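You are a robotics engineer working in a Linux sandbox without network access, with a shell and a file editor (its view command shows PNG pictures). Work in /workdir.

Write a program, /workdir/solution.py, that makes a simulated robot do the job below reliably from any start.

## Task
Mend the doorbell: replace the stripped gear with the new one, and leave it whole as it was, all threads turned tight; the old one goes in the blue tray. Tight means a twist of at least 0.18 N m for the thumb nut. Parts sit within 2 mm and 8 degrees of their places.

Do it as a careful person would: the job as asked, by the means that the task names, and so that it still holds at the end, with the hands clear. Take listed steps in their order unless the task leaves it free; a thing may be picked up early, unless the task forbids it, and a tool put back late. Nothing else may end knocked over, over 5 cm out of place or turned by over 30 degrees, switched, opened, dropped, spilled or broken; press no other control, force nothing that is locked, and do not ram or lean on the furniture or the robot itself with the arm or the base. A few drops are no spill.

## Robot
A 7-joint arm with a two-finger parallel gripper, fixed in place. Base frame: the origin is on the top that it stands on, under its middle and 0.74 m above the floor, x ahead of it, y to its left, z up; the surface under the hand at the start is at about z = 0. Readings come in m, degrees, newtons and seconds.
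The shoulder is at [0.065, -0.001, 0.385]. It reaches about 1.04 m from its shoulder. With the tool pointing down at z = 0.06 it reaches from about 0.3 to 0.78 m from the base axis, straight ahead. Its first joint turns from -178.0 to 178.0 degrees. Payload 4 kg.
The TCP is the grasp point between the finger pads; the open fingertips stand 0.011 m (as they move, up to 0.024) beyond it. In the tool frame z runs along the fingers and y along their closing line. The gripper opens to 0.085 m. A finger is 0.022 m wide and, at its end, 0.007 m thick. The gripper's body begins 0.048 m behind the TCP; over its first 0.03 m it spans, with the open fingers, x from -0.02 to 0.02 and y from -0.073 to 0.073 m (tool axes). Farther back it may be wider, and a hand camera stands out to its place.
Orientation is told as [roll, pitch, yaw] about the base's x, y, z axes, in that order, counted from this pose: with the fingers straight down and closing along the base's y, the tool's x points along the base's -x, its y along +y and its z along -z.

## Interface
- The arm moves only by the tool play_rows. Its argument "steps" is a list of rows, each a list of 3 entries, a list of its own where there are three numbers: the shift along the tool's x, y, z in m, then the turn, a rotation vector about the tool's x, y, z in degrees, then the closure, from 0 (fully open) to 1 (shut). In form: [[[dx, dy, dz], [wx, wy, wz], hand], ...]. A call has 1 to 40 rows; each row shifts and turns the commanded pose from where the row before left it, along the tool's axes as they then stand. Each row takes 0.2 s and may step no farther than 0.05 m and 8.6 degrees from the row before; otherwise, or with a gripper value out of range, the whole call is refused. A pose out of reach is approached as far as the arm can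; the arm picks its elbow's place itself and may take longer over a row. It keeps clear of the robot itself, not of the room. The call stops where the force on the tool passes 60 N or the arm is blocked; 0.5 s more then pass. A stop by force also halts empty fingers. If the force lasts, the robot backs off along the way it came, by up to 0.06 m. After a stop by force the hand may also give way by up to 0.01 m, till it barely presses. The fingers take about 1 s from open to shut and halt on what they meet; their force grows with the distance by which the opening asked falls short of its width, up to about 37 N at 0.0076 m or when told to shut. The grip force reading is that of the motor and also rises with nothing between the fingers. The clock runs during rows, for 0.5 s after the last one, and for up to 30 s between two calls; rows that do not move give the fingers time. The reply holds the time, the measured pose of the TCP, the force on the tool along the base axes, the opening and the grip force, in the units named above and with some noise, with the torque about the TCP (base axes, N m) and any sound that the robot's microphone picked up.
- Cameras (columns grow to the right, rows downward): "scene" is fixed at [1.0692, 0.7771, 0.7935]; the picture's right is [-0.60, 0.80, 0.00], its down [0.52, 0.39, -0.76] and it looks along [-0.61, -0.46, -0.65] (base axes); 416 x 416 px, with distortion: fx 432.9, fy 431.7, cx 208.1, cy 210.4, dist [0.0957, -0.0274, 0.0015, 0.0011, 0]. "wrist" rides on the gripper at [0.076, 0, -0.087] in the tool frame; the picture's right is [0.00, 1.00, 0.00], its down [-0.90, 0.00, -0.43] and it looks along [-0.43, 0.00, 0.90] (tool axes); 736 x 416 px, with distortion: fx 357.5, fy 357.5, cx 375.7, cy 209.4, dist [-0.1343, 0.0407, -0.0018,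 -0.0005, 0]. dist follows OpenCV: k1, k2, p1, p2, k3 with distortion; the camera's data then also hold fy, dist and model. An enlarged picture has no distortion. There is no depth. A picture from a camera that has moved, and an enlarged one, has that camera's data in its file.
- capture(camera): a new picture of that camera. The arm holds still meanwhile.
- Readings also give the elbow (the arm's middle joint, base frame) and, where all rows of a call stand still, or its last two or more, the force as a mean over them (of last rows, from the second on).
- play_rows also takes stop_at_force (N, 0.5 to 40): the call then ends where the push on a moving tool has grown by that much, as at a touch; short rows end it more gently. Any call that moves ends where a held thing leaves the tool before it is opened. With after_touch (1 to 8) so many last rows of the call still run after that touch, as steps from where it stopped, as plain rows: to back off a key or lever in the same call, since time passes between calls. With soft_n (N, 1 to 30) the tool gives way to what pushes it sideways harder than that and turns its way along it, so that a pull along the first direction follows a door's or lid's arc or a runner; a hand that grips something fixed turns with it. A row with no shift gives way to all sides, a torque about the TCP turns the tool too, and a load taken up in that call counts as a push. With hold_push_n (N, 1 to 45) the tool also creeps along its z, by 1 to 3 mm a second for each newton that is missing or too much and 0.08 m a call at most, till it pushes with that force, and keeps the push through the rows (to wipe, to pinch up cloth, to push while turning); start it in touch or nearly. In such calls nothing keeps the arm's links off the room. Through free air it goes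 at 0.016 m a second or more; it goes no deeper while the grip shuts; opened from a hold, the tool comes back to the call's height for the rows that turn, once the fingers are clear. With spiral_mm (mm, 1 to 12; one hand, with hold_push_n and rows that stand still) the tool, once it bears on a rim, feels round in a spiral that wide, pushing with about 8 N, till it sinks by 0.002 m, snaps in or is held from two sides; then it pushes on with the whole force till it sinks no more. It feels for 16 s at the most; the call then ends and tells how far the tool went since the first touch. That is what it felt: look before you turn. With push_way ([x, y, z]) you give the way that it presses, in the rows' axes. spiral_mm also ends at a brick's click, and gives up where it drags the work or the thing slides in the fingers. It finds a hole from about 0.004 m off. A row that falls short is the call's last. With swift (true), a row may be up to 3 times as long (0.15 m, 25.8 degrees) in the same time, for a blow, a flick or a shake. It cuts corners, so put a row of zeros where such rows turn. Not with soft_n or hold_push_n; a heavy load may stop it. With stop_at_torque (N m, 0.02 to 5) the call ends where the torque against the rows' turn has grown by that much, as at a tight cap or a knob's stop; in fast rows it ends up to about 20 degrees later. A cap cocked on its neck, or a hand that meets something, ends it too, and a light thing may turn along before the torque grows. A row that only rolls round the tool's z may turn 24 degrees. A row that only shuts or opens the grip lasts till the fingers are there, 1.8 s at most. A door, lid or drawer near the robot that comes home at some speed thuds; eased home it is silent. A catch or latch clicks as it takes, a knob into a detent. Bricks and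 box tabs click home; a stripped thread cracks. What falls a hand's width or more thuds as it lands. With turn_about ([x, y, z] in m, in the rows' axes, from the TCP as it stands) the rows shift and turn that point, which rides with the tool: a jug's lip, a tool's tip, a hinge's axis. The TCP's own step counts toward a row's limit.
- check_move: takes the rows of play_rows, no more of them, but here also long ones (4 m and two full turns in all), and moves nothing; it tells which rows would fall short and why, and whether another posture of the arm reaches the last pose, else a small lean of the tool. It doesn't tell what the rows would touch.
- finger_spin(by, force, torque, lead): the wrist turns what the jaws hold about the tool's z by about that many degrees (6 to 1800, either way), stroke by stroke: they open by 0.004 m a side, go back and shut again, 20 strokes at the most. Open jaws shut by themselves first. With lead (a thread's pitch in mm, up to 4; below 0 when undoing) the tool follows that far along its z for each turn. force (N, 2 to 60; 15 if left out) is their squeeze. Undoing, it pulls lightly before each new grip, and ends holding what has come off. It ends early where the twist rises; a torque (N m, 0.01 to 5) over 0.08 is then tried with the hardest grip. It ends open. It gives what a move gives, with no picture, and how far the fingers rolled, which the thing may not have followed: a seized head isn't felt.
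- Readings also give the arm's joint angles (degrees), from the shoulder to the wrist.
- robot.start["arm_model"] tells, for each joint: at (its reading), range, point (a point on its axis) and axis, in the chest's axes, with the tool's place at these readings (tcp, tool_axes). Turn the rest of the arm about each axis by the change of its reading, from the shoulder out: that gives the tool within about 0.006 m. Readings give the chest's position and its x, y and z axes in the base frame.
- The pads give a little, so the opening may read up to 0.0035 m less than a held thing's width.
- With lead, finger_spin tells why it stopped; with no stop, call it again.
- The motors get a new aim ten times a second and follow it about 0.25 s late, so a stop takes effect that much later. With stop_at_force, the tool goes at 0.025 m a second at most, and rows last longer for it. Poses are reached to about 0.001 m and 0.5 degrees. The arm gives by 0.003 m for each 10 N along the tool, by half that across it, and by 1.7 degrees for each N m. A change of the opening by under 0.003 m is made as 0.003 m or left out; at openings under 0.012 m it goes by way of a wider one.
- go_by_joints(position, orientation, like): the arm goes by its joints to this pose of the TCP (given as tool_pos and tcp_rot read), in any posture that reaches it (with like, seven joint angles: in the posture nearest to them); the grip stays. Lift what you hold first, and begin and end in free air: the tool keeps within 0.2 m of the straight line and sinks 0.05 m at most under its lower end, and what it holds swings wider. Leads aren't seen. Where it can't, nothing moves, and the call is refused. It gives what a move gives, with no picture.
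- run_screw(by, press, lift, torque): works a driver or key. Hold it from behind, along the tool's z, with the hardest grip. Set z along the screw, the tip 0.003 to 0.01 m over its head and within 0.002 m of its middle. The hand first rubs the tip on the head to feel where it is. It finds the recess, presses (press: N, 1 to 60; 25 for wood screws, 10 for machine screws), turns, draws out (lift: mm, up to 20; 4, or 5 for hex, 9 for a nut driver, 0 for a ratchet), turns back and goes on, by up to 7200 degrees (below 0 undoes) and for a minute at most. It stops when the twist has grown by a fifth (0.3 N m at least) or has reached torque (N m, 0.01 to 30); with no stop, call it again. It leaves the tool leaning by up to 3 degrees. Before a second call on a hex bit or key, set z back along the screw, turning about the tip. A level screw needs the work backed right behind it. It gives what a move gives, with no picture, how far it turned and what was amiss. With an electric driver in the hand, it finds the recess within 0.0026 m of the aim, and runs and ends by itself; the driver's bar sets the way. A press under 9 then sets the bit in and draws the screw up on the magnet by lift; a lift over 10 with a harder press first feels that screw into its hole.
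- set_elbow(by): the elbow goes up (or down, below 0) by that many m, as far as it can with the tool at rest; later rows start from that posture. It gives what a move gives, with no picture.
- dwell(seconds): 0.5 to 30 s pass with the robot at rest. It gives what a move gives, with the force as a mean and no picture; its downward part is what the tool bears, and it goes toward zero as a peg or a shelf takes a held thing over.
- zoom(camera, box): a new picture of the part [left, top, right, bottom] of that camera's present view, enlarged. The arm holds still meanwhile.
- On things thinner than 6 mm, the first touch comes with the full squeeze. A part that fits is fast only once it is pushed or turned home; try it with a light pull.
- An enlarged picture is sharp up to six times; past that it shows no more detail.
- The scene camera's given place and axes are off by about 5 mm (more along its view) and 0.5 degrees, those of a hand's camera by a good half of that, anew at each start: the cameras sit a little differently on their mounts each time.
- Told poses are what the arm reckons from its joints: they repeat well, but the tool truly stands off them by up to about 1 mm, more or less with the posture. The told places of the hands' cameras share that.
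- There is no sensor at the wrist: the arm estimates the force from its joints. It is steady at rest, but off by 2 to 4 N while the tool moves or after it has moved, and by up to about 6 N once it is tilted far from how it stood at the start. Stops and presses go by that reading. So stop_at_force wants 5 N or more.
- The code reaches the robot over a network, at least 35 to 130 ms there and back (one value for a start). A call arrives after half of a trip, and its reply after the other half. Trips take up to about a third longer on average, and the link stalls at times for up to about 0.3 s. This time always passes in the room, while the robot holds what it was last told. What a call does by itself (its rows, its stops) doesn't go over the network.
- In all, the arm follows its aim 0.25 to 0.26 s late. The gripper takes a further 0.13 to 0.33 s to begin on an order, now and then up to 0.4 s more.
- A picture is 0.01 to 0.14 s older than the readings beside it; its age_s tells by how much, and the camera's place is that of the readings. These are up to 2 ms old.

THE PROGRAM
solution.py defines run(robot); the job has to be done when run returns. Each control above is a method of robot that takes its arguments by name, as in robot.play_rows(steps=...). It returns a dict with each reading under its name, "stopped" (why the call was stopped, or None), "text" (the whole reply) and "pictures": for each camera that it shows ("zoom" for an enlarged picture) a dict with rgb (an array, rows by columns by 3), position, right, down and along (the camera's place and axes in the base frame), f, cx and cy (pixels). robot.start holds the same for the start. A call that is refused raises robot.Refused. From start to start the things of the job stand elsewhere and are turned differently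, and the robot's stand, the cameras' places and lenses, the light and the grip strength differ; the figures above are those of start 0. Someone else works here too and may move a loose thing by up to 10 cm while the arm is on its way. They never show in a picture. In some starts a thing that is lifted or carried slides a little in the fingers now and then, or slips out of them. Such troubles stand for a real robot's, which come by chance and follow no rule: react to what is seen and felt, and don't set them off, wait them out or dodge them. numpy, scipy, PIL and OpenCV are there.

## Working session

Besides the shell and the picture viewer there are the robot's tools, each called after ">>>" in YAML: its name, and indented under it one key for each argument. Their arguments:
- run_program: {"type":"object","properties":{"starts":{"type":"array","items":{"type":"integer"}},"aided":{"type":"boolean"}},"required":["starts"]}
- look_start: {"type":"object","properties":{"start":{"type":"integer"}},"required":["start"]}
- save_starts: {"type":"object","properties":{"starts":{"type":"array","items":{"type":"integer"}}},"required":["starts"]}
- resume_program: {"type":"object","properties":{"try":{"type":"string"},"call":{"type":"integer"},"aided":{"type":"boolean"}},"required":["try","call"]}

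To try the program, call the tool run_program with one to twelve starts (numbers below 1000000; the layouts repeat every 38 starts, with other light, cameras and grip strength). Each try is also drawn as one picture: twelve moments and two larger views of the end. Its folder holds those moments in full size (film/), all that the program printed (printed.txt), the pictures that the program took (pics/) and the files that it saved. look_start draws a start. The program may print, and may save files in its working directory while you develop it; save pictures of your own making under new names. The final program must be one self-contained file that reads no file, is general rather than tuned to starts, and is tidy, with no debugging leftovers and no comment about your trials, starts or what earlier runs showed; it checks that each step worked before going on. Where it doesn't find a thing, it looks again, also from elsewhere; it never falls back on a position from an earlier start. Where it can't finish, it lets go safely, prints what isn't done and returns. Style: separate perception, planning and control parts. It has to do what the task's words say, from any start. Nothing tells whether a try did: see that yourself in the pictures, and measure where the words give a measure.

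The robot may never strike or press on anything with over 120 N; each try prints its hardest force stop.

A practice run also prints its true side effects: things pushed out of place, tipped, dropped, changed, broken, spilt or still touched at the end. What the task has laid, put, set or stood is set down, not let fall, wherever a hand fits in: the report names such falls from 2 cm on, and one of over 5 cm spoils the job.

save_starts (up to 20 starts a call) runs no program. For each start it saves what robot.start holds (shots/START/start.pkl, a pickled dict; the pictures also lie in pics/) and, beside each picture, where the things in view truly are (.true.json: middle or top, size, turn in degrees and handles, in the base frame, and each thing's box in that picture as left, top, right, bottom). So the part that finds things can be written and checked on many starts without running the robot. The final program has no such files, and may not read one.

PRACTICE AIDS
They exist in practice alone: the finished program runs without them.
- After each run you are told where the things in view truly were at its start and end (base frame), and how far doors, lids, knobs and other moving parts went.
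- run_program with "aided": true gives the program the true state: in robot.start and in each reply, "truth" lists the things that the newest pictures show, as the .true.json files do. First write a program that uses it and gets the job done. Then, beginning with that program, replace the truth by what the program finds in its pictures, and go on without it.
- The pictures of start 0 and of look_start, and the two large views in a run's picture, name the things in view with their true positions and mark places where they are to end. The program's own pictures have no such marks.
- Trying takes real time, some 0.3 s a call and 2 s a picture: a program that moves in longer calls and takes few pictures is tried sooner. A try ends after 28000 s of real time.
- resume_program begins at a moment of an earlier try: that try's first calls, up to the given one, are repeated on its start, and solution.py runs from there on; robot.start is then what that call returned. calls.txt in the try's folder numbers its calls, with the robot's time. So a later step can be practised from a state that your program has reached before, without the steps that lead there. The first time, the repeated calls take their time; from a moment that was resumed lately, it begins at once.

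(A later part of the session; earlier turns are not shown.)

```bash
cd /workdir && ls dev dev/src runs | head -100 && wc -l dev/src/*.py && cat dev/shim.py
```

```text
dev:
a.png
b.png
build.sh
core_test.py
e1.py
ld.py
lib.py
m0.png
m1.png
m2.png
m3.png
mont.py
montage.py
pk.py
shim.py
src
t_cal.py
t_col.py
t_dims.py
t_over.py
t_plan.py
t_rect.py
t_scene.py
t_survey.py
t_tmp.py

dev/src:
00_head.py
10_things.py
20_perception.py
30_planning.py
40_control.py
50_job.py

runs:
002_start1
004_start10
005_start10
006_start10
007_start10
008_start10
009_start10
010_start10
011_start10
012_start10
013_start0
013_start13
013_start17
013_start18
013_start20
013_start22
013_start24
013_start27
013_start3
013_start31
013_start33
013_start6
014_start0
014_start1
014_start10
014_start11
014_start2
014_start3
014_start4
014_start5
014_start6
014_start7
014_start8
014_start9
015_start0
015_start13
015_start20
015_start6
   42 dev/src/00_head.py
  119 dev/src/10_things.py
  286 dev/src/20_perception.py
  224 dev/src/30_planning.py
  164 dev/src/40_control.py
  436 dev/src/50_job.py
 1271 total


# ---- development shim (not part of the final program)
import pickle as _pk, time as _tm, traceback as _tb
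_LOG=open('log.txt','w'); _N=[0]; _LAST={}
def _log(*a): print(*a,file=_LOG,flush=True)
_KN={'stopped','text','time','tool_pos','tcp_rot','ft_force','ft_torque','gripper_width','grasp_force','joint angles','elbow','chest position','chest axes','pictures','truth','mean force',"joints allow a turn about the tool's z of",'arm_model'}
_SEEN={}
def _truth(r):
    for t in r.get('truth') or []:
        if t['name'] in('scrap','maple block','walnut strip'): continue
        k=(tuple(t['centre']),t['yaw'],t['tilt'],t['foot_top_z'][0]); _LAST[t['name']]=t
        if _SEEN.get(t['name'])!=k: _SEEN[t['name']]=k; _log('        TRUE',t['name'],*k)
class _Proxy:
    def __init__(s,r): s._r=r; s.start=r.start; s.Refused=r.Refused; _truth(r.start)
    def __getattr__(s,name):
        f=getattr(s._r,name)
        def g(**kw):
            r=f(**kw); _N[0]+=1
            import sys; fr=sys._getframe(1); st=[]
            while fr and fr.f_code.co_name not in('run','_run'): st.append(fr.f_code.co_name); fr=fr.f_back
            k={a:(len(b) if a=='steps' else b) for a,b in kw.items() if a!='box'}
            if name in('zoom','capture'): _log(_N[0],name,'/'.join(st[::-1][-4:]))
            else: _log(_N[0],'/'.join(x for x in st[::-1][-5:] if x!='play'),*[f'{a[:12]}={b}' for a,b in k.items()],'t',r['time'],r['tool_pos'],r['tcp_rot'],'F',r['ft_force'],'Tz',r['ft_torque'][2],'w',r['gripper_width'],'j3',round(r['joint angles'][2]),'j7',round(r['joint angles'][6]),('STOP '+r['stopped'][:110]) if r['stopped'] else '',{a:r[a] for a in r if a not in _KN and not a.startswith('stopped')} or '')
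            _truth(r); return r
        return g
_fit0=fit
def fit(view,outline,guess,*a,**k):
    t0=_tm.process_time(); pose,score=_fit0(view,outline,guess,*a,**k)
    part=[p for p in (NUT,GONG,STRIKER,PINION,NEW_GEAR) if p.outline is outline]; nm=part[0].name if part else '?'
    ts=[t for n,t in _LAST.items() if nm.split()[-1] in n]; e=''
    if ts:
        t=min(ts,key=lambda t:apart(t['centre'],pose.p)); c=pose.place(np.array([0,0,part[0].height/2]))
        e=f"ERR {np.round((c-t['centre'])*1e3,1)} yaw {wrap(pose.yaw-t['yaw'],part[0].symmetry or 1):.1f} truetilt {t['tilt']}"
    _log(f'    FIT {nm} {np.round(pose.p,4)} yaw {pose.yaw:.1f} lean {pose.lean:.1f} score {score:.3f} d {np.round((pose.p-guess.p)*1e3,1)} cpu {_tm.process_time()-t0:.1f}',e)
    im=view.rgb[:,:,::-1].copy()
    for u,v in view.project(pose.place(outline[:,:3])): cv2.circle(im,(int(round(u)),int(round(v))),1,(0,255,0),-1)
    cv2.putText(im,f'{_N[0]} {nm} {score:.3f}',(5,20),0,0.7,(0,255,255),2); cv2.imwrite(f'fit_{_N[0]:03d}.jpg',im)
    _pk.dump(dict(guess=(guess.p,guess.R),a=a,k=k,name=nm,pose=(pose.p,pose.R),score=score,origin=view.origin,truth=dict(_LAST)),open(f'fit_{_N[0]:03d}.pkl','wb'))
    return pose,score
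_run=run
def run(robot):
    try: _run(_Proxy(robot))
    except Exception: _log(_tb.format_exc()); print(_tb.format_exc()[-600:])
    _pk.dump(_LAST,open('truth.pkl','wb'))
```

```bash
cd /workdir && cat dev/src/00_head.py dev/src/10_things.py dev/src/20_perception.py
```

```text
"""Mend the doorbell: take it apart, swap the stripped gear for the new one, and put it together.

The file has five parts: what is known of the things, perception, planning, control, and the job.
Lengths are in metres and angles in degrees, in the base frame unless said otherwise.
"""
import math
from dataclasses import dataclass, replace

import cv2
import numpy as np
from scipy.optimize import least_squares
from scipy.spatial.transform import Rotation


class Failure(Exception):
    """The job can't go on."""


def turn(axis, degrees):
    return Rotation.from_euler(axis, degrees, degrees=True).as_matrix()


def wrap(angle, period=360.0):
    return (angle + period / 2) % period - period / 2


def heading(degrees):
    return np.array([math.cos(math.radians(degrees)), math.sin(math.radians(degrees))])


def bearing(vector):
    return math.degrees(math.atan2(vector[1], vector[0]))


def at(place, z):
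    return np.array([place[0], place[1], z], float)


def apart(a, b):
    return math.hypot(a[0] - b[0], a[1] - b[1])


# ---------------------------------------------------------------------------------------------
# What is known of the things. An outline has one row for each point on an edge: its place, the
# edge's way, and, for an edge that the part itself hides from behind, the way that it faces.
# A part's origin is the middle of its foot.
# ---------------------------------------------------------------------------------------------

def chain(corners, z, low=False, step=0.001):
    corners = np.asarray(corners, float)
    rows = []
    for a, b in zip(corners, np.roll(corners, -1, 0)):
        length = np.linalg.norm(b - a)
        way = (b - a) / length
        facing = (way[1], -way[0], 0) if low else (0, 0, 0)
        count = max(1, round(length / step))
        rows += [(*(a + (b - a) * (i + 0.5) / count), z, *way, 0, *facing) for i in range(count)]
    return np.array(rows)


def polygon(radius, sides, z, low=False, phase=0.0, step=0.001, x=0.0):
    corners = [radius * heading(phase + 360 * i / sides) + (x, 0) for i in range(sides)]
    return chain(corners, z, low, step)


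def ring(radius, z, low=False, sides=48, x=0.0):
    return polygon(radius / math.cos(math.pi / sides), sides, z, low, step=1.0, x=x)


def square(side, z, low=False, step=0.001):
    return polygon(side / math.sqrt(2), 4, z, low, 45, step)


def gear_outline():
    flank = [(0.0133, 0.0015), (0.0157, 0.00135), (0.018, 0.00035)]
    tooth = [(x, -y) for x, y in flank] + flank[::-1]
    teeth = [turn("z", 22.5 * i)[:2, :2] @ corner for i in range(16) for corner in tooth]
    return np.vstack([chain(teeth, 0.008, step=0.003), square(0.0096, 0.008, step=0.0008),
                      square(0.0074, 0.007, step=0.0008)])


@dataclass(frozen=True, eq=False)
class Part:
    name: str
    outline: np.ndarray
    symmetry: float     # the outline repeats after this turn
    grips: tuple        # turns from the part's x to the tool's x at which it can be gripped
    colour: str
    radius: float
    height: float
    seat_z: float       # of its foot, in the whole bell
    clear_z: float      # of its foot, just free of what it is put on
    grip_z: float       # of the TCP over its foot
    width: float        # between the fingers
    opening: float      # of the fingers on their way to it and from it


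ANY_WAY = tuple(range(0, 360, 15))
NUT = Part("thumb nut", np.vstack([polygon(0.013, 12, 0.015), polygon(0.013, 12, 0.005, True)]),
           30, ANY_WAY, "steel", 0.013, 0.025, 0.082, 0.0915, 0.0268, 0.026, 0.038)
GONG = Part("gong", np.vstack([ring(0.012, 0.046), ring(0.013, 0.045), ring(0.013, 0.036, True),
                               ring(0.0032, 0.046, sides=16)]),
            0, ANY_WAY, "brass", 0.053, 0.046, 0.036, 0.0915, 0.0612, 0.026, 0.042)
STRIKER = Part("striker", np.vstack([square(0.028, 0.0093), square(0.0212, 0.010),
                                     square(0.0186, 0.0088), square(0.028, 0.0007, True),
                                     ring(0.003, 0.009, sides=24, x=0.034),
                                     ring(0.003, 0.009, sides=24, x=-0.034)]),
               180, (0, 180), "red", 0.042, 0.010, 0.040, 0.0915, 0.026, 0.028, 0.042)
PINION = Part("pinion", np.vstack([ring(0.017, 0.0125, sides=72), ring(0.00745, 0.023),
                                   square(0.018, 0.022), square(0.016, 0.023),
                                   square(0.018, 0.013, True)]),
              90, (0, 90, 180, 270), "steel", 0.017, 0.023, 0.027, 0.0915, 0.0385, 0.018, 0.033)
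NEW_GEAR = Part("new gear", gear_outline(), 90, tuple(11.25 * i for i in range(1, 32, 2)), "brass",
                0.018, 0.008, 0.027, 0.037, 0.0245, 0.0355, 0.049)
OLD_GEAR = replace(NEW_GEAR, name="stripped gear", colour="brown")

GEAR_DISTANCE = 0.029           # from the post to the gear's spindle
POST_TOP = 0.092
BOARD_RADIUS = 0.125            # with its tabs
PITCH = 0.001                   # of the nut's thread
THREAD_TURN = 6 * 360           # from tight to free
TIGHT = 0.3                     # N m asked for, with room over the 0.18 that the job needs
TRAY_SIZE = (0.14, 0.10)
TRAY_FLOOR, TRAY_RIM = 0.004, 0.025
SHEET_WIDTH, SHEET_HEIGHT = 0.42, 0.265     # the leaflet, which leans back on a stand
SHEET_LEAN, SHEET_DEPTH = 0.134, 0.195


@dataclass(frozen=True, eq=False)
class Pose:
    p: np.ndarray
    R: np.ndarray

    @staticmethod
    def flat(place, z, yaw=0.0):
        return Pose(at(place, z), turn("z", yaw))

    @property
    def yaw(self):
        return bearing(self.R[:, 0])

    @property
    def lean(self):
        return math.degrees(math.acos(min(1.0, abs(self.R[2, 2]))))

    def __matmul__(self, other):
        return Pose(self.p + self.R @ other.p, self.R @ other.R)

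    def inverse(self):
        return Pose(-self.R.T @ self.p, self.R.T)

    def shifted(self, x=0.0, y=0.0, z=0.0):
        return Pose(self.p + (x, y, z), self.R)

    def lifted_to(self, z):
        return Pose(at(self.p, z), self.R)

    def place(self, points):
        return self.p + points @ self.R.T


# ---------------------------------------------------------------------------------------------
# Perception
# ---------------------------------------------------------------------------------------------

CELL = 0.003        # of a map of the table
SURE = 0.08         # the least score at which a fitted outline is taken for the part


def sample(image, pixels):
    pixels = pixels.astype(np.float32)
    return cv2.remap(image, pixels[..., 0], pixels[..., 1], cv2.INTER_LINEAR)


class View:
    """A picture with its camera; mount corrects the camera's place, along its own axes."""

    def __init__(self, picture, mount=(0, 0, 0), opening=None):
        self.rgb = np.asarray(picture["rgb"])
        self.axes = np.array([picture["right"], picture["down"], picture["along"]], float)
        self.origin = np.array(picture["position"], float) + np.array(mount) @ self.axes
        self.focal = np.array([picture["f"], picture.get("fy", picture["f"])], float)
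        self.middle = np.array([picture["cx"], picture["cy"]], float)
        self.dist = picture.get("dist")
        self.opening = opening      # of the fingers, where they are in the picture
        self._edges = {}

    def slopes(self, points):
        local = (np.asarray(points) - self.origin) @ self.axes.T
        depth = np.maximum(local[..., 2], 1e-3)
        return local[..., 0] / depth, local[..., 1] / depth

    def project(self, points):
        x, y = self.slopes(points)
        if self.dist is not None:
            k1, k2, p1, p2, k3 = self.dist
            r2 = np.minimum(x * x + y * y, 2.5)
            gain = 1 + r2 * (k1 + r2 * (k2 + r2 * k3))
            x, y = (x * gain + 2 * p1 * x * y + p2 * (r2 + 2 * x * x),
                    y * gain + p1 * (r2 + 2 * y * y) + 2 * p2 * x * y)
        return np.stack([x, y], -1) * self.focal + self.middle

    def shows(self, points):
        """Which points lie in the picture and clear of the fingers."""
        size = np.array(self.rgb.shape[1::-1])
        shown = (np.abs(self.project(points) - size / 2) < size / 2 - 2).all(-1)
        if self.opening is not None:
            x, y = self.slopes(points)
            shown &= (y < 0.04) | (np.abs(x) < 4 * (self.opening - 0.02))
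        return shown

    def hues(self):
        """Warmth, yellow against purple, and brightness, each as a log ratio."""
        smooth = cv2.GaussianBlur(self.rgb.astype(np.float32), (0, 0), 1.0)
        red, green, blue = cv2.split(np.log(smooth + 4))
        return np.dstack([red - blue, green - (red + blue) / 2, (red + green + blue) / 3])

    def edges(self, blur):
        """The strength of edges, times the cosine and sine of twice their normal's angle."""
        blur = round(blur, 1)
        if blur not in self._edges:
            image = cv2.GaussianBlur(np.log(self.rgb.astype(np.float32) + 25), (0, 0), blur)
            gx = cv2.Sobel(image, cv2.CV_32F, 1, 0) * (blur / 8)
            gy = cv2.Sobel(image, cv2.CV_32F, 0, 1) * (blur / 8)
            xx, yy, xy = (gx * gx).sum(2), (gy * gy).sum(2), (gx * gy).sum(2)
            field = np.dstack([xx - yy, 2 * xy]) / ((xx + yy + 1e-4) ** 0.75)[..., None]
            self._edges[blur] = field - cv2.GaussianBlur(field, (0, 0), 4 * blur)
        return self._edges[blur]

    def support(self, outline, places, R, blur):
        """How well the picture bears out the outline, turned by R, at each of the places."""
        points, ways, facing = (outline[:, i:i + 3] @ R.T for i in (0, 3, 6))
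        middle = places.mean(0)
        seen = ((self.origin - middle - points) * facing).sum(1) >= 0
        points, ways = points[seen], ways[seen]
        way = self.project(middle + points + 1e-4 * ways) - self.project(middle + points)
        angle = 2 * np.arctan2(way[:, 0], -way[:, 1])
        field = sample(self.edges(blur), self.project(places[:, None] + points))
        return (field[..., 0] * np.cos(angle) + field[..., 1] * np.sin(angle)).mean(1)


def steps(span, step):
    count = math.ceil(span / step - 1e-6)
    return np.arange(-count, count + 1) * step


def fit(view, outline, guess, shift, spin=0.0, rise=0.0, tilt=0.0, hinges=()):
    """The pose near guess at which the outline lies best on the picture's edges, and its score.

    It may lie off by shift to the side, by rise in height, by spin about its own z, and by tilt
    about each of the hinges (ways in the base frame).
    """
    centre = np.array([0, 0, outline[:, 2].mean()])
    outline = outline - np.r_[centre, np.zeros(6)]
    radius = np.percentile(np.hypot(outline[:, 0], outline[:, 1]), 75)
    ray = guess.place(centre) - view.origin
    pixels_per_m = view.focal[0] / np.linalg.norm(ray)

    def scan(pose, step, shift, spin, rise, tilt):
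        sideways = np.stack(np.meshgrid(steps(shift, step), steps(shift, step), [0]), -1)
        upward = steps(rise, 4 * step)[:, None] * ray / ray[2]
        places = pose.p + (sideways.reshape(-1, 1, 3) + upward).reshape(-1, 3)
        angle = math.degrees(step / radius)
        leans = [np.eye(3)]
        for hinge in hinges:
            leans = [Rotation.from_rotvec(math.radians(a) * np.array(hinge)).as_matrix() @ lean
                     for a in steps(tilt, 2 * angle) for lean in leans]
        blur = max(1.0, 0.6 * max(step, 0.00025) * pixels_per_m)
        found = []
        for R in (lean @ pose.R @ turn("z", a) for a in steps(spin, angle) for lean in leans):
            scores = view.support(outline, places, R, blur)
            found += [(scores[i], Pose(places[i], R)) for i in np.argsort(-scores)[:8]]
        return sorted(found, key=lambda entry: -entry[0])

    def refine(pose, step):
        while step > 0.00008:
            step /= 2
            angle = math.degrees(step / radius)
            score, pose = scan(pose, step, 2 * step, spin and 2 * angle, rise and 8 * step,
                               tilt and 2 * angle)[0]
        return score, pose

    def alike(a, b):
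        return apart(a.p, b.p) < 2.5 * first and np.abs(a.R - b.R).max() * radius < 2.5 * first

    first = min(0.0015, max(0.0007, shift / 16))
    seeds = []
    for _, pose in scan(Pose(guess.place(centre), guess.R), first, shift, spin, rise, tilt):
        if len(seeds) < 6 and not any(alike(pose, seed) for seed in seeds):
            seeds.append(pose)
    score, pose = max((refine(seed, first) for seed in seeds), key=lambda entry: entry[0])
    return Pose(pose.place(-centre), pose.R), float(score)


def solve_mount(sightings, z):
    """From one thing at height z seen from all sides: its place, the mount's error, the misfit."""
    def misfit(x):
        return np.concatenate([pose.p + x[2:] @ view.axes - at(x, z) for view, pose in sightings])

    solution = least_squares(misfit, np.r_[sightings[0][1].p[:2], 0, 0, 0])
    return solution.x[:2], solution.x[2:], float(np.abs(solution.fun).max())


def share(mask, inner, outer):
    """For each cell of a map, the mean of mask over the ring between these radii around it."""
    count = int(outer / CELL)
    distance = np.hypot(*np.mgrid[-count:count + 1, -count:count + 1]) * CELL
    kernel = ((distance >= inner) & (distance <= outer)).astype(np.float32)
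    return cv2.filter2D(mask.astype(np.float32), -1, kernel / kernel.sum(),
                        borderType=cv2.BORDER_CONSTANT)


class Grid:
    """The cells of a square map."""

    def __init__(self, centre, half):
        self.line = steps(half, CELL)
        self.centre = np.array(centre[:2], float)
        self.xy = np.stack(np.meshgrid(self.line, self.line), -1) + self.centre

    def plane(self, z):
        return np.dstack([self.xy, np.full(self.xy.shape[:2], z)])

    def distance(self, place):
        return np.linalg.norm(self.xy - place[:2], axis=-1)

    def read(self, values, points):
        index = np.rint((points[..., :2] - self.xy[0, 0]) / CELL).astype(int)
        index = np.clip(index, 0, len(self.line) - 1)
        return values[index[..., 1], index[..., 0]]

    def peaks(self, score, least, spacing, most=3):
        score, found = score.copy(), []
        while len(found) < most and score.max() > least:
            found.append(self.xy[np.unravel_index(score.argmax(), score.shape)])
            score[self.distance(found[-1]) < spacing] = -1
        return found


def spot_bell(view):
    """The likely places of the bell in a wide view, best first: a brass disc on brown wood."""
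    grid = Grid((0, 0), 0.9)
    warm, yellow, _ = cv2.split(view.hues())
    common = np.percentile(yellow, 75)
    masks = (yellow > common + 0.08, (yellow < common - 0.04) & (warm > np.percentile(warm, 75)))
    brass, brown = (sample(mask.astype(np.float32), view.project(grid.plane(z)))
                    * view.shows(grid.plane(z)) for mask, z in zip(masks, (0.05, 0.02)))
    score = share(brass, 0, 0.05) - share(brass, 0.07, 0.11)
    score *= np.sqrt(np.maximum(share(brown, 0.06, 0.10), 0) + 0.02)
    return grid.peaks(score * (grid.distance((0, 0)) < 0.85), 0.25, 0.1)


COLOURS = {     # by hues taken relative to those of the table
    "table": lambda warm, yellow, bright: (np.abs(warm) < 0.17) & (np.abs(yellow) < 0.04)
    & (bright > -0.8) & (bright < 0.45),
    "paper": lambda warm, yellow, bright: (warm < -0.2) & (warm > -0.6) & (yellow > -0.08)
    & (bright > -0.25),
    "steel": lambda warm, yellow, bright: (warm < -0.16) & (warm > -0.65) & (bright > -1.0),
    "brass": lambda warm, yellow, bright: yellow > 0.06,
    "brown": lambda warm, yellow, bright: (warm > 0.05) & (np.abs(yellow) < 0.1) & (bright < -0.4),
    "red": lambda warm, yellow, bright: (yellow < -0.25) & (warm > 0.2),
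    "blue": lambda warm, yellow, bright: warm < -0.58,
}


def table_hues(view, bell):
    """The hues of the bare table: those of most of what lies round the bell."""
    points = np.array([[at(bell + radius * heading(angle), 0) for angle in range(0, 360, 3)]
                       for radius in (0.12, 0.14, 0.16)])
    return np.median(sample(view.hues(), view.project(points))[view.shows(points)], axis=0)


class Mosaic:
    """Views from the hand's camera, laid on a map of the table."""

    def __init__(self, views, wood, centre, half):
        self.views = views
        self.grid = Grid(centre, half)
        self.hues = []
        for view in views:
            hues = view.hues() - wood
            table = COLOURS["table"](hues[..., 0], hues[..., 1], 0)
            if table.any():
                hues[..., 2] -= np.median(hues[..., 2][table])
            self.hues.append(hues)

    def seen(self, z=0.0):
        return np.any([view.shows(self.grid.plane(z)) for view in self.views], axis=0)

    def coloured(self, colour, z=0.0):
        """For each cell at this height, the share of its views in which it has this colour."""
        points = self.grid.plane(z)
        hits, looks = np.zeros((2, *points.shape[:2]), np.float32)
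        for view, hues in zip(self.views, self.hues):
            shown = view.shows(points)
            mask = COLOURS[colour](*cv2.split(hues)).astype(np.float32)
            hits += sample(mask, view.project(points)) * shown
            looks += shown
        return hits / np.maximum(looks, 1)

    def spot(self, part, allowed, z=0.0):
        """The likely places of a part that lies at height z, best first."""
        mask = self.coloured(part.colour, z + part.height / 2)
        core = min(part.radius, 0.018) if part is not GONG else part.radius
        score = share(mask, 0, core) - share(mask, part.radius + 0.008, part.radius + 0.02)
        return self.grid.peaks(score * allowed, 0.2, part.radius + 0.015)

    def best_box(self, maps, half, yaws):
        """The pose and score of the best match; maps(x, y) gives pairs of a map and its mask."""
        line = steps(half, CELL)
        cells = np.stack(np.meshgrid(line, line), -1)
        best, pose = -math.inf, None
        for yaw in yaws:
            score = sum(cv2.filter2D(values, -1, mask / mask.sum(), borderType=cv2.BORDER_CONSTANT)
                        for values, mask in maps(cells @ heading(yaw), cells @ heading(yaw + 90)))
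            if score.max() > best:
                best = float(score.max())
                pose = Pose.flat(self.grid.xy.reshape(-1, 2)[score.argmax()], 0, yaw)
        return pose, best

    def tray(self):
        """The tray's likeliest pose, and a score that is 1 where all of it is seen."""
        z = 0.8 * TRAY_RIM
        blue = (2 * self.coloured("blue", z) - 1) * self.seen(z)

        def maps(x, y):
            beyond = np.maximum(np.abs(x) - TRAY_SIZE[0] / 2, np.abs(y) - TRAY_SIZE[1] / 2)
            return (blue, beyond < 0), (-np.maximum(blue, 0), (beyond > 0) & (beyond < 0.015))

        return self.best_box(maps, 0.11, range(0, 180, 3))

    def leaflet(self):
        """The middle of the leaflet's front edge, with y pointing back; None where there's none."""
        table = self.coloured("table")
        sheet = cv2.morphologyEx(self.coloured("paper"), cv2.MORPH_CLOSE, np.ones((15, 15))) - table
        half = SHEET_WIDTH / 2

        def maps(x, y):
            behind = (np.abs(x) < half) & (y > 0) & (y < 0.05)
            before = (np.abs(x) < half) & (y > -0.03) & (y < 0)
            ends = (np.abs(np.abs(x) - half) < 0.03) & (y > 0.002) & (y < 0.014)
            return (sheet, behind), (table, before), (table, ends & ~behind), (-table, ends & behind)

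        pose, score = self.best_box(maps, half + 0.05, range(0, 360, 2))
        return pose if score > 1.5 else None
```

```bash
cd /workdir && cat dev/src/30_planning.py dev/src/40_control.py
```

```text
# ---------------------------------------------------------------------------------------------
# Planning
# ---------------------------------------------------------------------------------------------

SHOULDER = np.array([0.06, 0.0, 0.385])
HAND_LENGTH = 0.31      # from the wrist's middle to the TCP
FULL_STRETCH = 0.708    # from the shoulder to the wrist's middle
WRIST_RANGE = 150
TIP = 0.0235            # the fingertips stand this far beyond the TCP
HALF_FINGER = 0.011
LOW_TOP = 0.03          # taken for the height of whatever the map shows that isn't table
LOOSE_TOP = 0.058       # over any part that lies on the table
HIGH = 0.33             # the hand passes over the leaflet at this height


def tool_pose(place, z, facing, tilt=0.0):
    """The fingers down and the camera on the side of facing, to which the fingers lean by tilt."""
    return Pose(at(place, z), turn("z", facing) @ turn("y", -tilt) @ np.diag([1.0, -1.0, -1.0]))


def outward(place):
    return bearing(np.asarray(place)[:2] - SHOULDER[:2])


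def wrist_turn(tool):
    return wrap(tool.yaw - outward(tool.p))


def wrist(tool):
    return tool.p - HAND_LENGTH * tool.R[:, 2]


def in_reach(tool, spare=0.0):
    return (np.linalg.norm(wrist(tool) - SHOULDER) < FULL_STRETCH - spare
            and apart(tool.p, SHOULDER) > 0.27 and abs(wrist_turn(tool)) <= WRIST_RANGE)


def nearest_in_reach(place, z):
    """The place nearest to this one over which the upright tool can stand at height z."""
    far = math.sqrt((FULL_STRETCH - 0.02) ** 2 - (z + HAND_LENGTH - SHOULDER[2]) ** 2)
    return SHOULDER[:2] + np.clip(apart(place, SHOULDER), 0.32, far) * heading(outward(place))


def sweep(a, b):
    """The turn about the vertical from one tool pose to another, within the wrist's range."""
    return wrist_turn(b) - wrist_turn(a) + wrap(outward(b.p) - outward(a.p))


def path(a, b, step, angle):
    """Tool poses from after a up to b, at most a step and an angle apart."""
    swing = sweep(a, b)
    first = turn("z", -a.yaw) @ a.R
    bend = Rotation.from_matrix(first.T @ turn("z", -b.yaw) @ b.R).as_rotvec()
    turning = abs(swing) + math.degrees(np.linalg.norm(bend))
    count = max(1, math.ceil(max(np.linalg.norm(b.p - a.p) / step, turning / angle)))
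    return [Pose(a.p + t * (b.p - a.p),
                 turn("z", a.yaw + t * swing) @ first @ Rotation.from_rotvec(t * bend).as_matrix())
            for t in np.arange(1, count + 1) / count]


def hand_points(tool, opening):
    """Points on the fingers, the gripper, the camera, the wrist and the forearm's underside."""
    half = opening / 2
    corners = [(HALF_FINGER, half + 0.007, TIP), (0, half + 0.007, TIP), (HALF_FINGER, half, TIP),
               (0.012, half + 0.018, 0.005), (0.02, half + 0.032, -0.025), (0.02, 0.073, -0.048),
               (0.04, 0.06, -0.08)]
    points = [(i * x, j * y, z) for x, y, z in corners for i in (1, -1) for j in (1, -1)]
    points += [(x, y, z) for x in (0.055, 0.075, 0.095) for y in steps(0.045, 0.015)
               for z in (-0.07, -0.11)]
    points += [(*(0.05 * heading(a)), z) for a in range(0, 360, 45) for z in steps(0.14, 0.035) - 0.22]
    forearm = wrist(tool) + np.linspace(0, 0.4, 9)[:, None] * (SHOULDER - wrist(tool))
    return np.vstack([tool.place(np.array(points)), forearm - (0, 0, 0.045)])


class Room:
    """What stands on the table: a map of the fixed things, and a list of the loose ones."""

    def __init__(self, bell, mosaic):
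        self.bell = bell
        self.bell_top = NUT.seat_z + NUT.height
        self.grid = mosaic.grid
        self.leaflet = mosaic.leaflet()
        self.tray = None
        self.lying = {}         # for each part that is off the bell and not held, its pose
        table = mosaic.coloured("table")
        loose = mosaic.coloured("brass") + mosaic.coloured("blue")
        self.bare = self.distances(table > 0.7)
        self.open = self.distances((table + loose > 0.15) & (self.grid.distance(bell) > 0.065))

    @staticmethod
    def distances(free):
        """For each cell, how far the nearest one lies that isn't free; specks don't count."""
        free = cv2.morphologyEx(free.astype(np.uint8), cv2.MORPH_CLOSE, np.ones((3, 3)))
        free = np.pad(free[1:-1, 1:-1], 1)
        return (cv2.distanceTransform(free, cv2.DIST_L2, 5) - 0.5) * CELL

    def leaflet_gap(self, points):
        if self.leaflet is None:
            return np.full(points.shape[:-1], 1.0)
        x, y, z = np.moveaxis(self.leaflet.inverse().place(points), -1, 0)
        front = (SHEET_LEAN * z - SHEET_HEIGHT * y) / math.hypot(SHEET_LEAN, SHEET_HEIGHT)
        aside = np.maximum(np.abs(x) - SHEET_WIDTH / 2, 0)
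        return np.hypot(aside, np.max([front, y - SHEET_DEPTH, z - SHEET_HEIGHT, 0 * z], axis=0))

    def tray_gap(self, points):
        if self.tray is None:
            return np.full(points.shape[:-1], 1.0)
        local = np.abs(self.tray.inverse().place(points))
        box = (TRAY_SIZE[0] / 2, TRAY_SIZE[1] / 2, TRAY_RIM)
        return np.linalg.norm(np.maximum(local - box, 0), axis=-1)

    def parts_gap(self, points, but=None):
        gap = np.full(points.shape[:-1], 1.0)
        for part, pose in self.lying.items():
            if part is not but:
                aside = np.linalg.norm(points[..., :2] - pose.p[:2], axis=-1) - part.radius
                above = points[..., 2] - pose.p[2] - part.height
                gap = np.minimum(gap, np.hypot(np.maximum(aside, 0), np.maximum(above, 0)))
        return gap

    def low_gap(self, points, but=None):
        """How far points are from the low things: the bell, the tray and the parts."""
        z = points[..., 2]
        mapped = np.hypot(self.grid.read(self.open, points), np.maximum(z - LOW_TOP, 0))
        aside = np.linalg.norm(points[..., :2] - self.bell, axis=-1)
        bell = [np.hypot(np.maximum(aside - part.radius, 0), np.maximum(z - top, 0))
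                for part, top in ((GONG, 0.075), (NUT, self.bell_top))]
        return np.min([mapped, *bell, self.tray_gap(points), self.parts_gap(points, but)], axis=0)

    def passing_height(self, places, radius):
        """The height at which something of this radius passes freely over these places."""
        over_bell = min(apart(place, self.bell) for place in places) < radius + 0.06
        return self.bell_top + 0.012 if over_bell else LOOSE_TOP

    def hand_gap(self, tool, opening):
        return self.leaflet_gap(hand_points(tool, opening)).min()


@dataclass(frozen=True)
class Grasp:
    grip: float     # the turn from the part's x to the tool's
    tilt: float
    room: float     # left round the hand

    def tool(self, part, pose):
        """The tool at a part; a leaning one grips it with the low corners of the fingers."""
        facing = pose.yaw + self.grip
        cos, sin = heading(self.tilt)
        z = pose.p[2] + part.grip_z + TIP * (cos - 1) + HALF_FINGER * sin
        back = TIP * sin - (0.5 * HALF_FINGER if self.tilt else 0)
        return tool_pose(pose.p[:2] - back * heading(facing), z, facing, self.tilt)


def best_grasp(room, part, pose, grips, tilts=(0,)):
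    """Of these grasps, the one that leaves the hand the most room, or None."""
    options = []
    for grasp in (Grasp(grip, tilt, 0) for tilt in tilts for grip in grips):
        tool = grasp.tool(part, pose)
        if not in_reach(tool):
            continue
        points = hand_points(tool, part.opening)
        tall, low = room.leaflet_gap(points).min(), room.low_gap(points, part).min()
        merit = min(tall, 0.03) + 2 * min(low, 0.01) - 4e-5 * abs(wrist_turn(tool)) - 2e-4 * tool.lean
        if tall > 0.006:
            options.append((merit, replace(grasp, room=min(low, tall - 0.008))))
    return max(options, key=lambda option: option[0])[1] if options else None


def plan_grasp(room, part, pose, wanted):
    """An upright grasp at one of the wanted grips where there is room for it, else any grasp."""
    choices = [best_grasp(room, part, pose, wanted), best_grasp(room, part, pose, part.grips),
               best_grasp(room, part, pose, part.grips, (10, 20, 30, 40))]
    choices = [grasp for grasp in choices if grasp]
    if not choices:
        return None
    return max(choices, key=lambda grasp: min(grasp.room, 0.004))


def plan_spot(room, part, hold, yaw, shun=()):
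    """A pose on bare table near the bell for a part that is held so, turned little from yaw."""
    cells = room.grid.plane(0)
    bare = np.min([room.bare, room.tray_gap(cells), room.parts_gap(cells, part) - 0.015], axis=0)
    spare = bare - max(part.radius, 0.03)
    cost = room.grid.distance(room.bell) + 4 * np.maximum(0.03 - spare, 0)
    cost += 2 * np.maximum(0.11 - room.leaflet_gap(cells), 0)
    for place in shun:
        spare[room.grid.distance(place) < 0.04] = 0
    for place in room.grid.peaks(np.where(spare > 0.004, 2 - cost, 0), 0, 0.015, 400):
        for change in (0, 45, -45, 90, -90):
            spot = Pose.flat(place, 0, yaw + change)
            tool = spot @ hold.inverse()
            upright = tool_pose(place, part.grip_z, tool.yaw)
            if all(in_reach(t, 0.01) and room.hand_gap(t, part.opening) > 0.03 for t in (tool, upright)):
                return spot
    raise Failure(f"there is no free place for the {part.name}")


def plan_route(room, start, goal, opening, below, radius):
    """Tool poses that lead to goal with a load that hangs so far below the TCP and is so wide."""
    def legs(z, *places):
        return [start.lifted_to(z), *(Pose(at(p, z), goal.R) for p in places), goal.lifted_to(z)]

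    def height(route):
        places = [pose.p for a, b in zip(route, route[1:]) for pose in path(a, b, 0.01, 360)]
        return room.passing_height(places, radius) + below

    def gap(route):
        return min(min(room.hand_gap(pose, opening),
                       room.leaflet_gap(pose.p - (0, 0, below)) - radius + 0.02)
                   for a, b in zip(route, route[1:]) for pose in path(a, b, 0.03, 15))

    middle = (start.p[:2] + goal.p[:2]) / 2
    detours = [[]] + [[middle + size * heading(angle)] for size in (0.06, 0.12, 0.18)
                      for angle in range(0, 360, 45)]
    for places in detours:
        z = max(height(legs(0, *places)), min(start.p[2], goal.p[2]))
        route = legs(z, *places)
        route[0], route[-1] = (pose.lifted_to(max(z, pose.p[2])) for pose in (start, goal))
        needed = min(0.025, 0.8 * room.hand_gap(route[0], opening), 0.8 * room.hand_gap(route[-1], opening))
        if all(in_reach(pose) for pose in route[1:-1]) and gap(route) >= needed:
            return route + [goal]
    return legs(HIGH + below - TIP) + [goal]


# ---------------------------------------------------------------------------------------------
# Control
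# ---------------------------------------------------------------------------------------------

FULL_OPENING = 0.085


class Blocked(Failure):
    """A move through what was taken for free air was stopped."""


class Lost(Failure):
    """The part isn't in the fingers."""


def reported_pose(reply):
    R = Rotation.from_euler("xyz", reply["tcp_rot"], degrees=True).as_matrix()
    return Pose(np.array(reply["tool_pos"], float), R @ np.diag([-1.0, 1.0, -1.0]))


class Arm:
    """Moves to poses. The robot takes steps from its last aim, so that aim is kept track of."""

    def __init__(self, robot):
        self.robot = robot
        self.reply = robot.start
        self.aim = self.pose
        self.closure = 0.0
        self.held = None

    @property
    def pose(self):
        return reported_pose(self.reply)

    @property
    def width(self):
        return self.reply["gripper_width"]

    def trust_readings(self, weight=1.0):
        pose = self.pose
        error = Rotation.from_matrix(self.aim.R.T @ pose.R).as_rotvec()
        self.aim = Pose(self.aim.p + weight * (pose.p - self.aim.p),
                        self.aim.R @ Rotation.from_rotvec(weight * error).as_matrix())

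    def holds(self, part):
        return abs(self.width - part.width) < 0.004

    def play(self, rows, **stops):
        """Runs the rows, and tells whether they were stopped."""
        for i in range(0, len(rows), 40):
            self.reply = self.robot.play_rows(steps=rows[i:i + 40], **stops)
            if self.reply["stopped"]:
                return True
        return False

    def rows_to(self, poses):
        rows = []
        for pose in poses:
            step = self.aim.inverse() @ pose
            twist = Rotation.from_matrix(step.R).as_rotvec(degrees=True)
            rows.append([step.p.tolist(), twist.tolist(), self.closure])
            self.aim = pose
        return rows

    def check_load(self):
        if self.held and (self.width < self.held.width - 0.004 or "left" in (self.reply["stopped"] or "")):
            part, self.held = self.held, None
            self.trust_readings()
            raise Lost(f"the {part.name} slipped out of the fingers")

    def move(self, *goals):
        """Goes through free air by way of the goals."""
        poses, step = [self.aim], 0.03 if self.held else 0.045
        for goal in goals:
            if np.linalg.norm(goal.p - poses[-1].p) + np.abs(goal.R - poses[-1].R).max() > 1e-6:
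                poses += path(poses[-1], goal, step, 8.2)
        if len(poses) == 1:
            return
        stopped = self.play(self.rows_to(poses[1:]))
        self.check_load()
        off = np.linalg.norm(self.pose.p - self.aim.p)
        self.trust_readings(1.0 if stopped or off > 0.003 else 0.35)
        if stopped or off > 0.02:
            raise Blocked(f"the arm didn't get through: {self.reply['stopped']}")

    def settle(self, goal):
        """Goes to a goal that has to be met closely."""
        for _ in range(3):
            self.move(goal)
            if apart(self.pose.p, goal.p) < 0.0006:
                break

    def feel(self, z, force):
        """Goes straight up or down to z, and tells whether a touch stopped it on the way."""
        rows = self.rows_to(path(self.aim, self.aim.lifted_to(z), 0.004, 8))
        stopped = self.play(rows, stop_at_force=force)
        self.check_load()
        if stopped:
            self.aim = self.aim.lifted_to(self.pose.p[2])
        return stopped

    def lower(self, z, force, beyond=0.0):
        """Feels its way down to z, or that far beyond; a touch that comes early is tried twice."""
        touched = self.feel(z - beyond, force)
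        if touched and self.pose.p[2] > z + 0.002:
            touched = self.feel(z - beyond, force)
        return touched

    def roll(self, degrees, **stops):
        """Turns the tool about its own z, and tells whether the turn was stopped."""
        count = math.ceil(abs(degrees) / 23)
        self.aim = Pose(self.aim.p, self.aim.R @ turn("z", degrees))
        stopped = self.play([[[0, 0, 0], [0, 0, degrees / count], self.closure]] * count, **stops)
        if stopped:
            self.trust_readings()
        return stopped

    def open(self, width):
        self.held = None
        if self.closure != 1 - width / FULL_OPENING:
            self.closure = 1 - width / FULL_OPENING
            self.play([[[0, 0, 0], [0, 0, 0], self.closure]])

    def shut(self):
        self.closure = 1.0
        self.play([[[0, 0, 0], [0, 0, 0], self.closure]])

    def raise_elbow(self):
        if abs(self.reply["joint angles"][2]) > 25:
            self.reply = self.robot.set_elbow(by=0.2)
            self.trust_readings(0.5)

    def twist_home(self, torque, pitch):
        """Turns what lies between the fingers, and tells whether the twist rose to the torque."""
        self.reply = self.robot.finger_spin(by=60, force=30, torque=torque, lead=1000 * pitch)
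        self.trust_readings()
        self.closure = 1 - self.width / FULL_OPENING
        return "torque asked" in self.reply["text"]


class Camera:
    """The camera on the hand."""

    def __init__(self, arm):
        self.arm = arm
        self.mount = np.zeros(3)
        self.first = View(arm.robot.start["pictures"]["wrist"])
        self.first_pose = arm.pose

    def wide(self):
        reply = self.arm.robot.capture(camera="wrist")
        return View(reply["pictures"]["wrist"], self.mount, self.arm.width)

    def close(self, point, radius):
        """An enlarged view of what lies within radius of a point."""
        point = (self.first_pose @ self.arm.pose.inverse()).place(point)
        size = np.array(self.first.rgb.shape[1::-1])
        pixels = radius * self.first.focal[0] / np.linalg.norm(point - self.first.origin)
        half = size * np.clip(pixels / size[1], 1 / 12, 1 / 2)
        middle = np.clip(self.first.project(point), half, size - half)
        reply = self.arm.robot.zoom(camera="wrist", box=[*map(float, [*(middle - half), *(middle + half)])])
        return View(reply["pictures"]["zoom"], self.mount)
```

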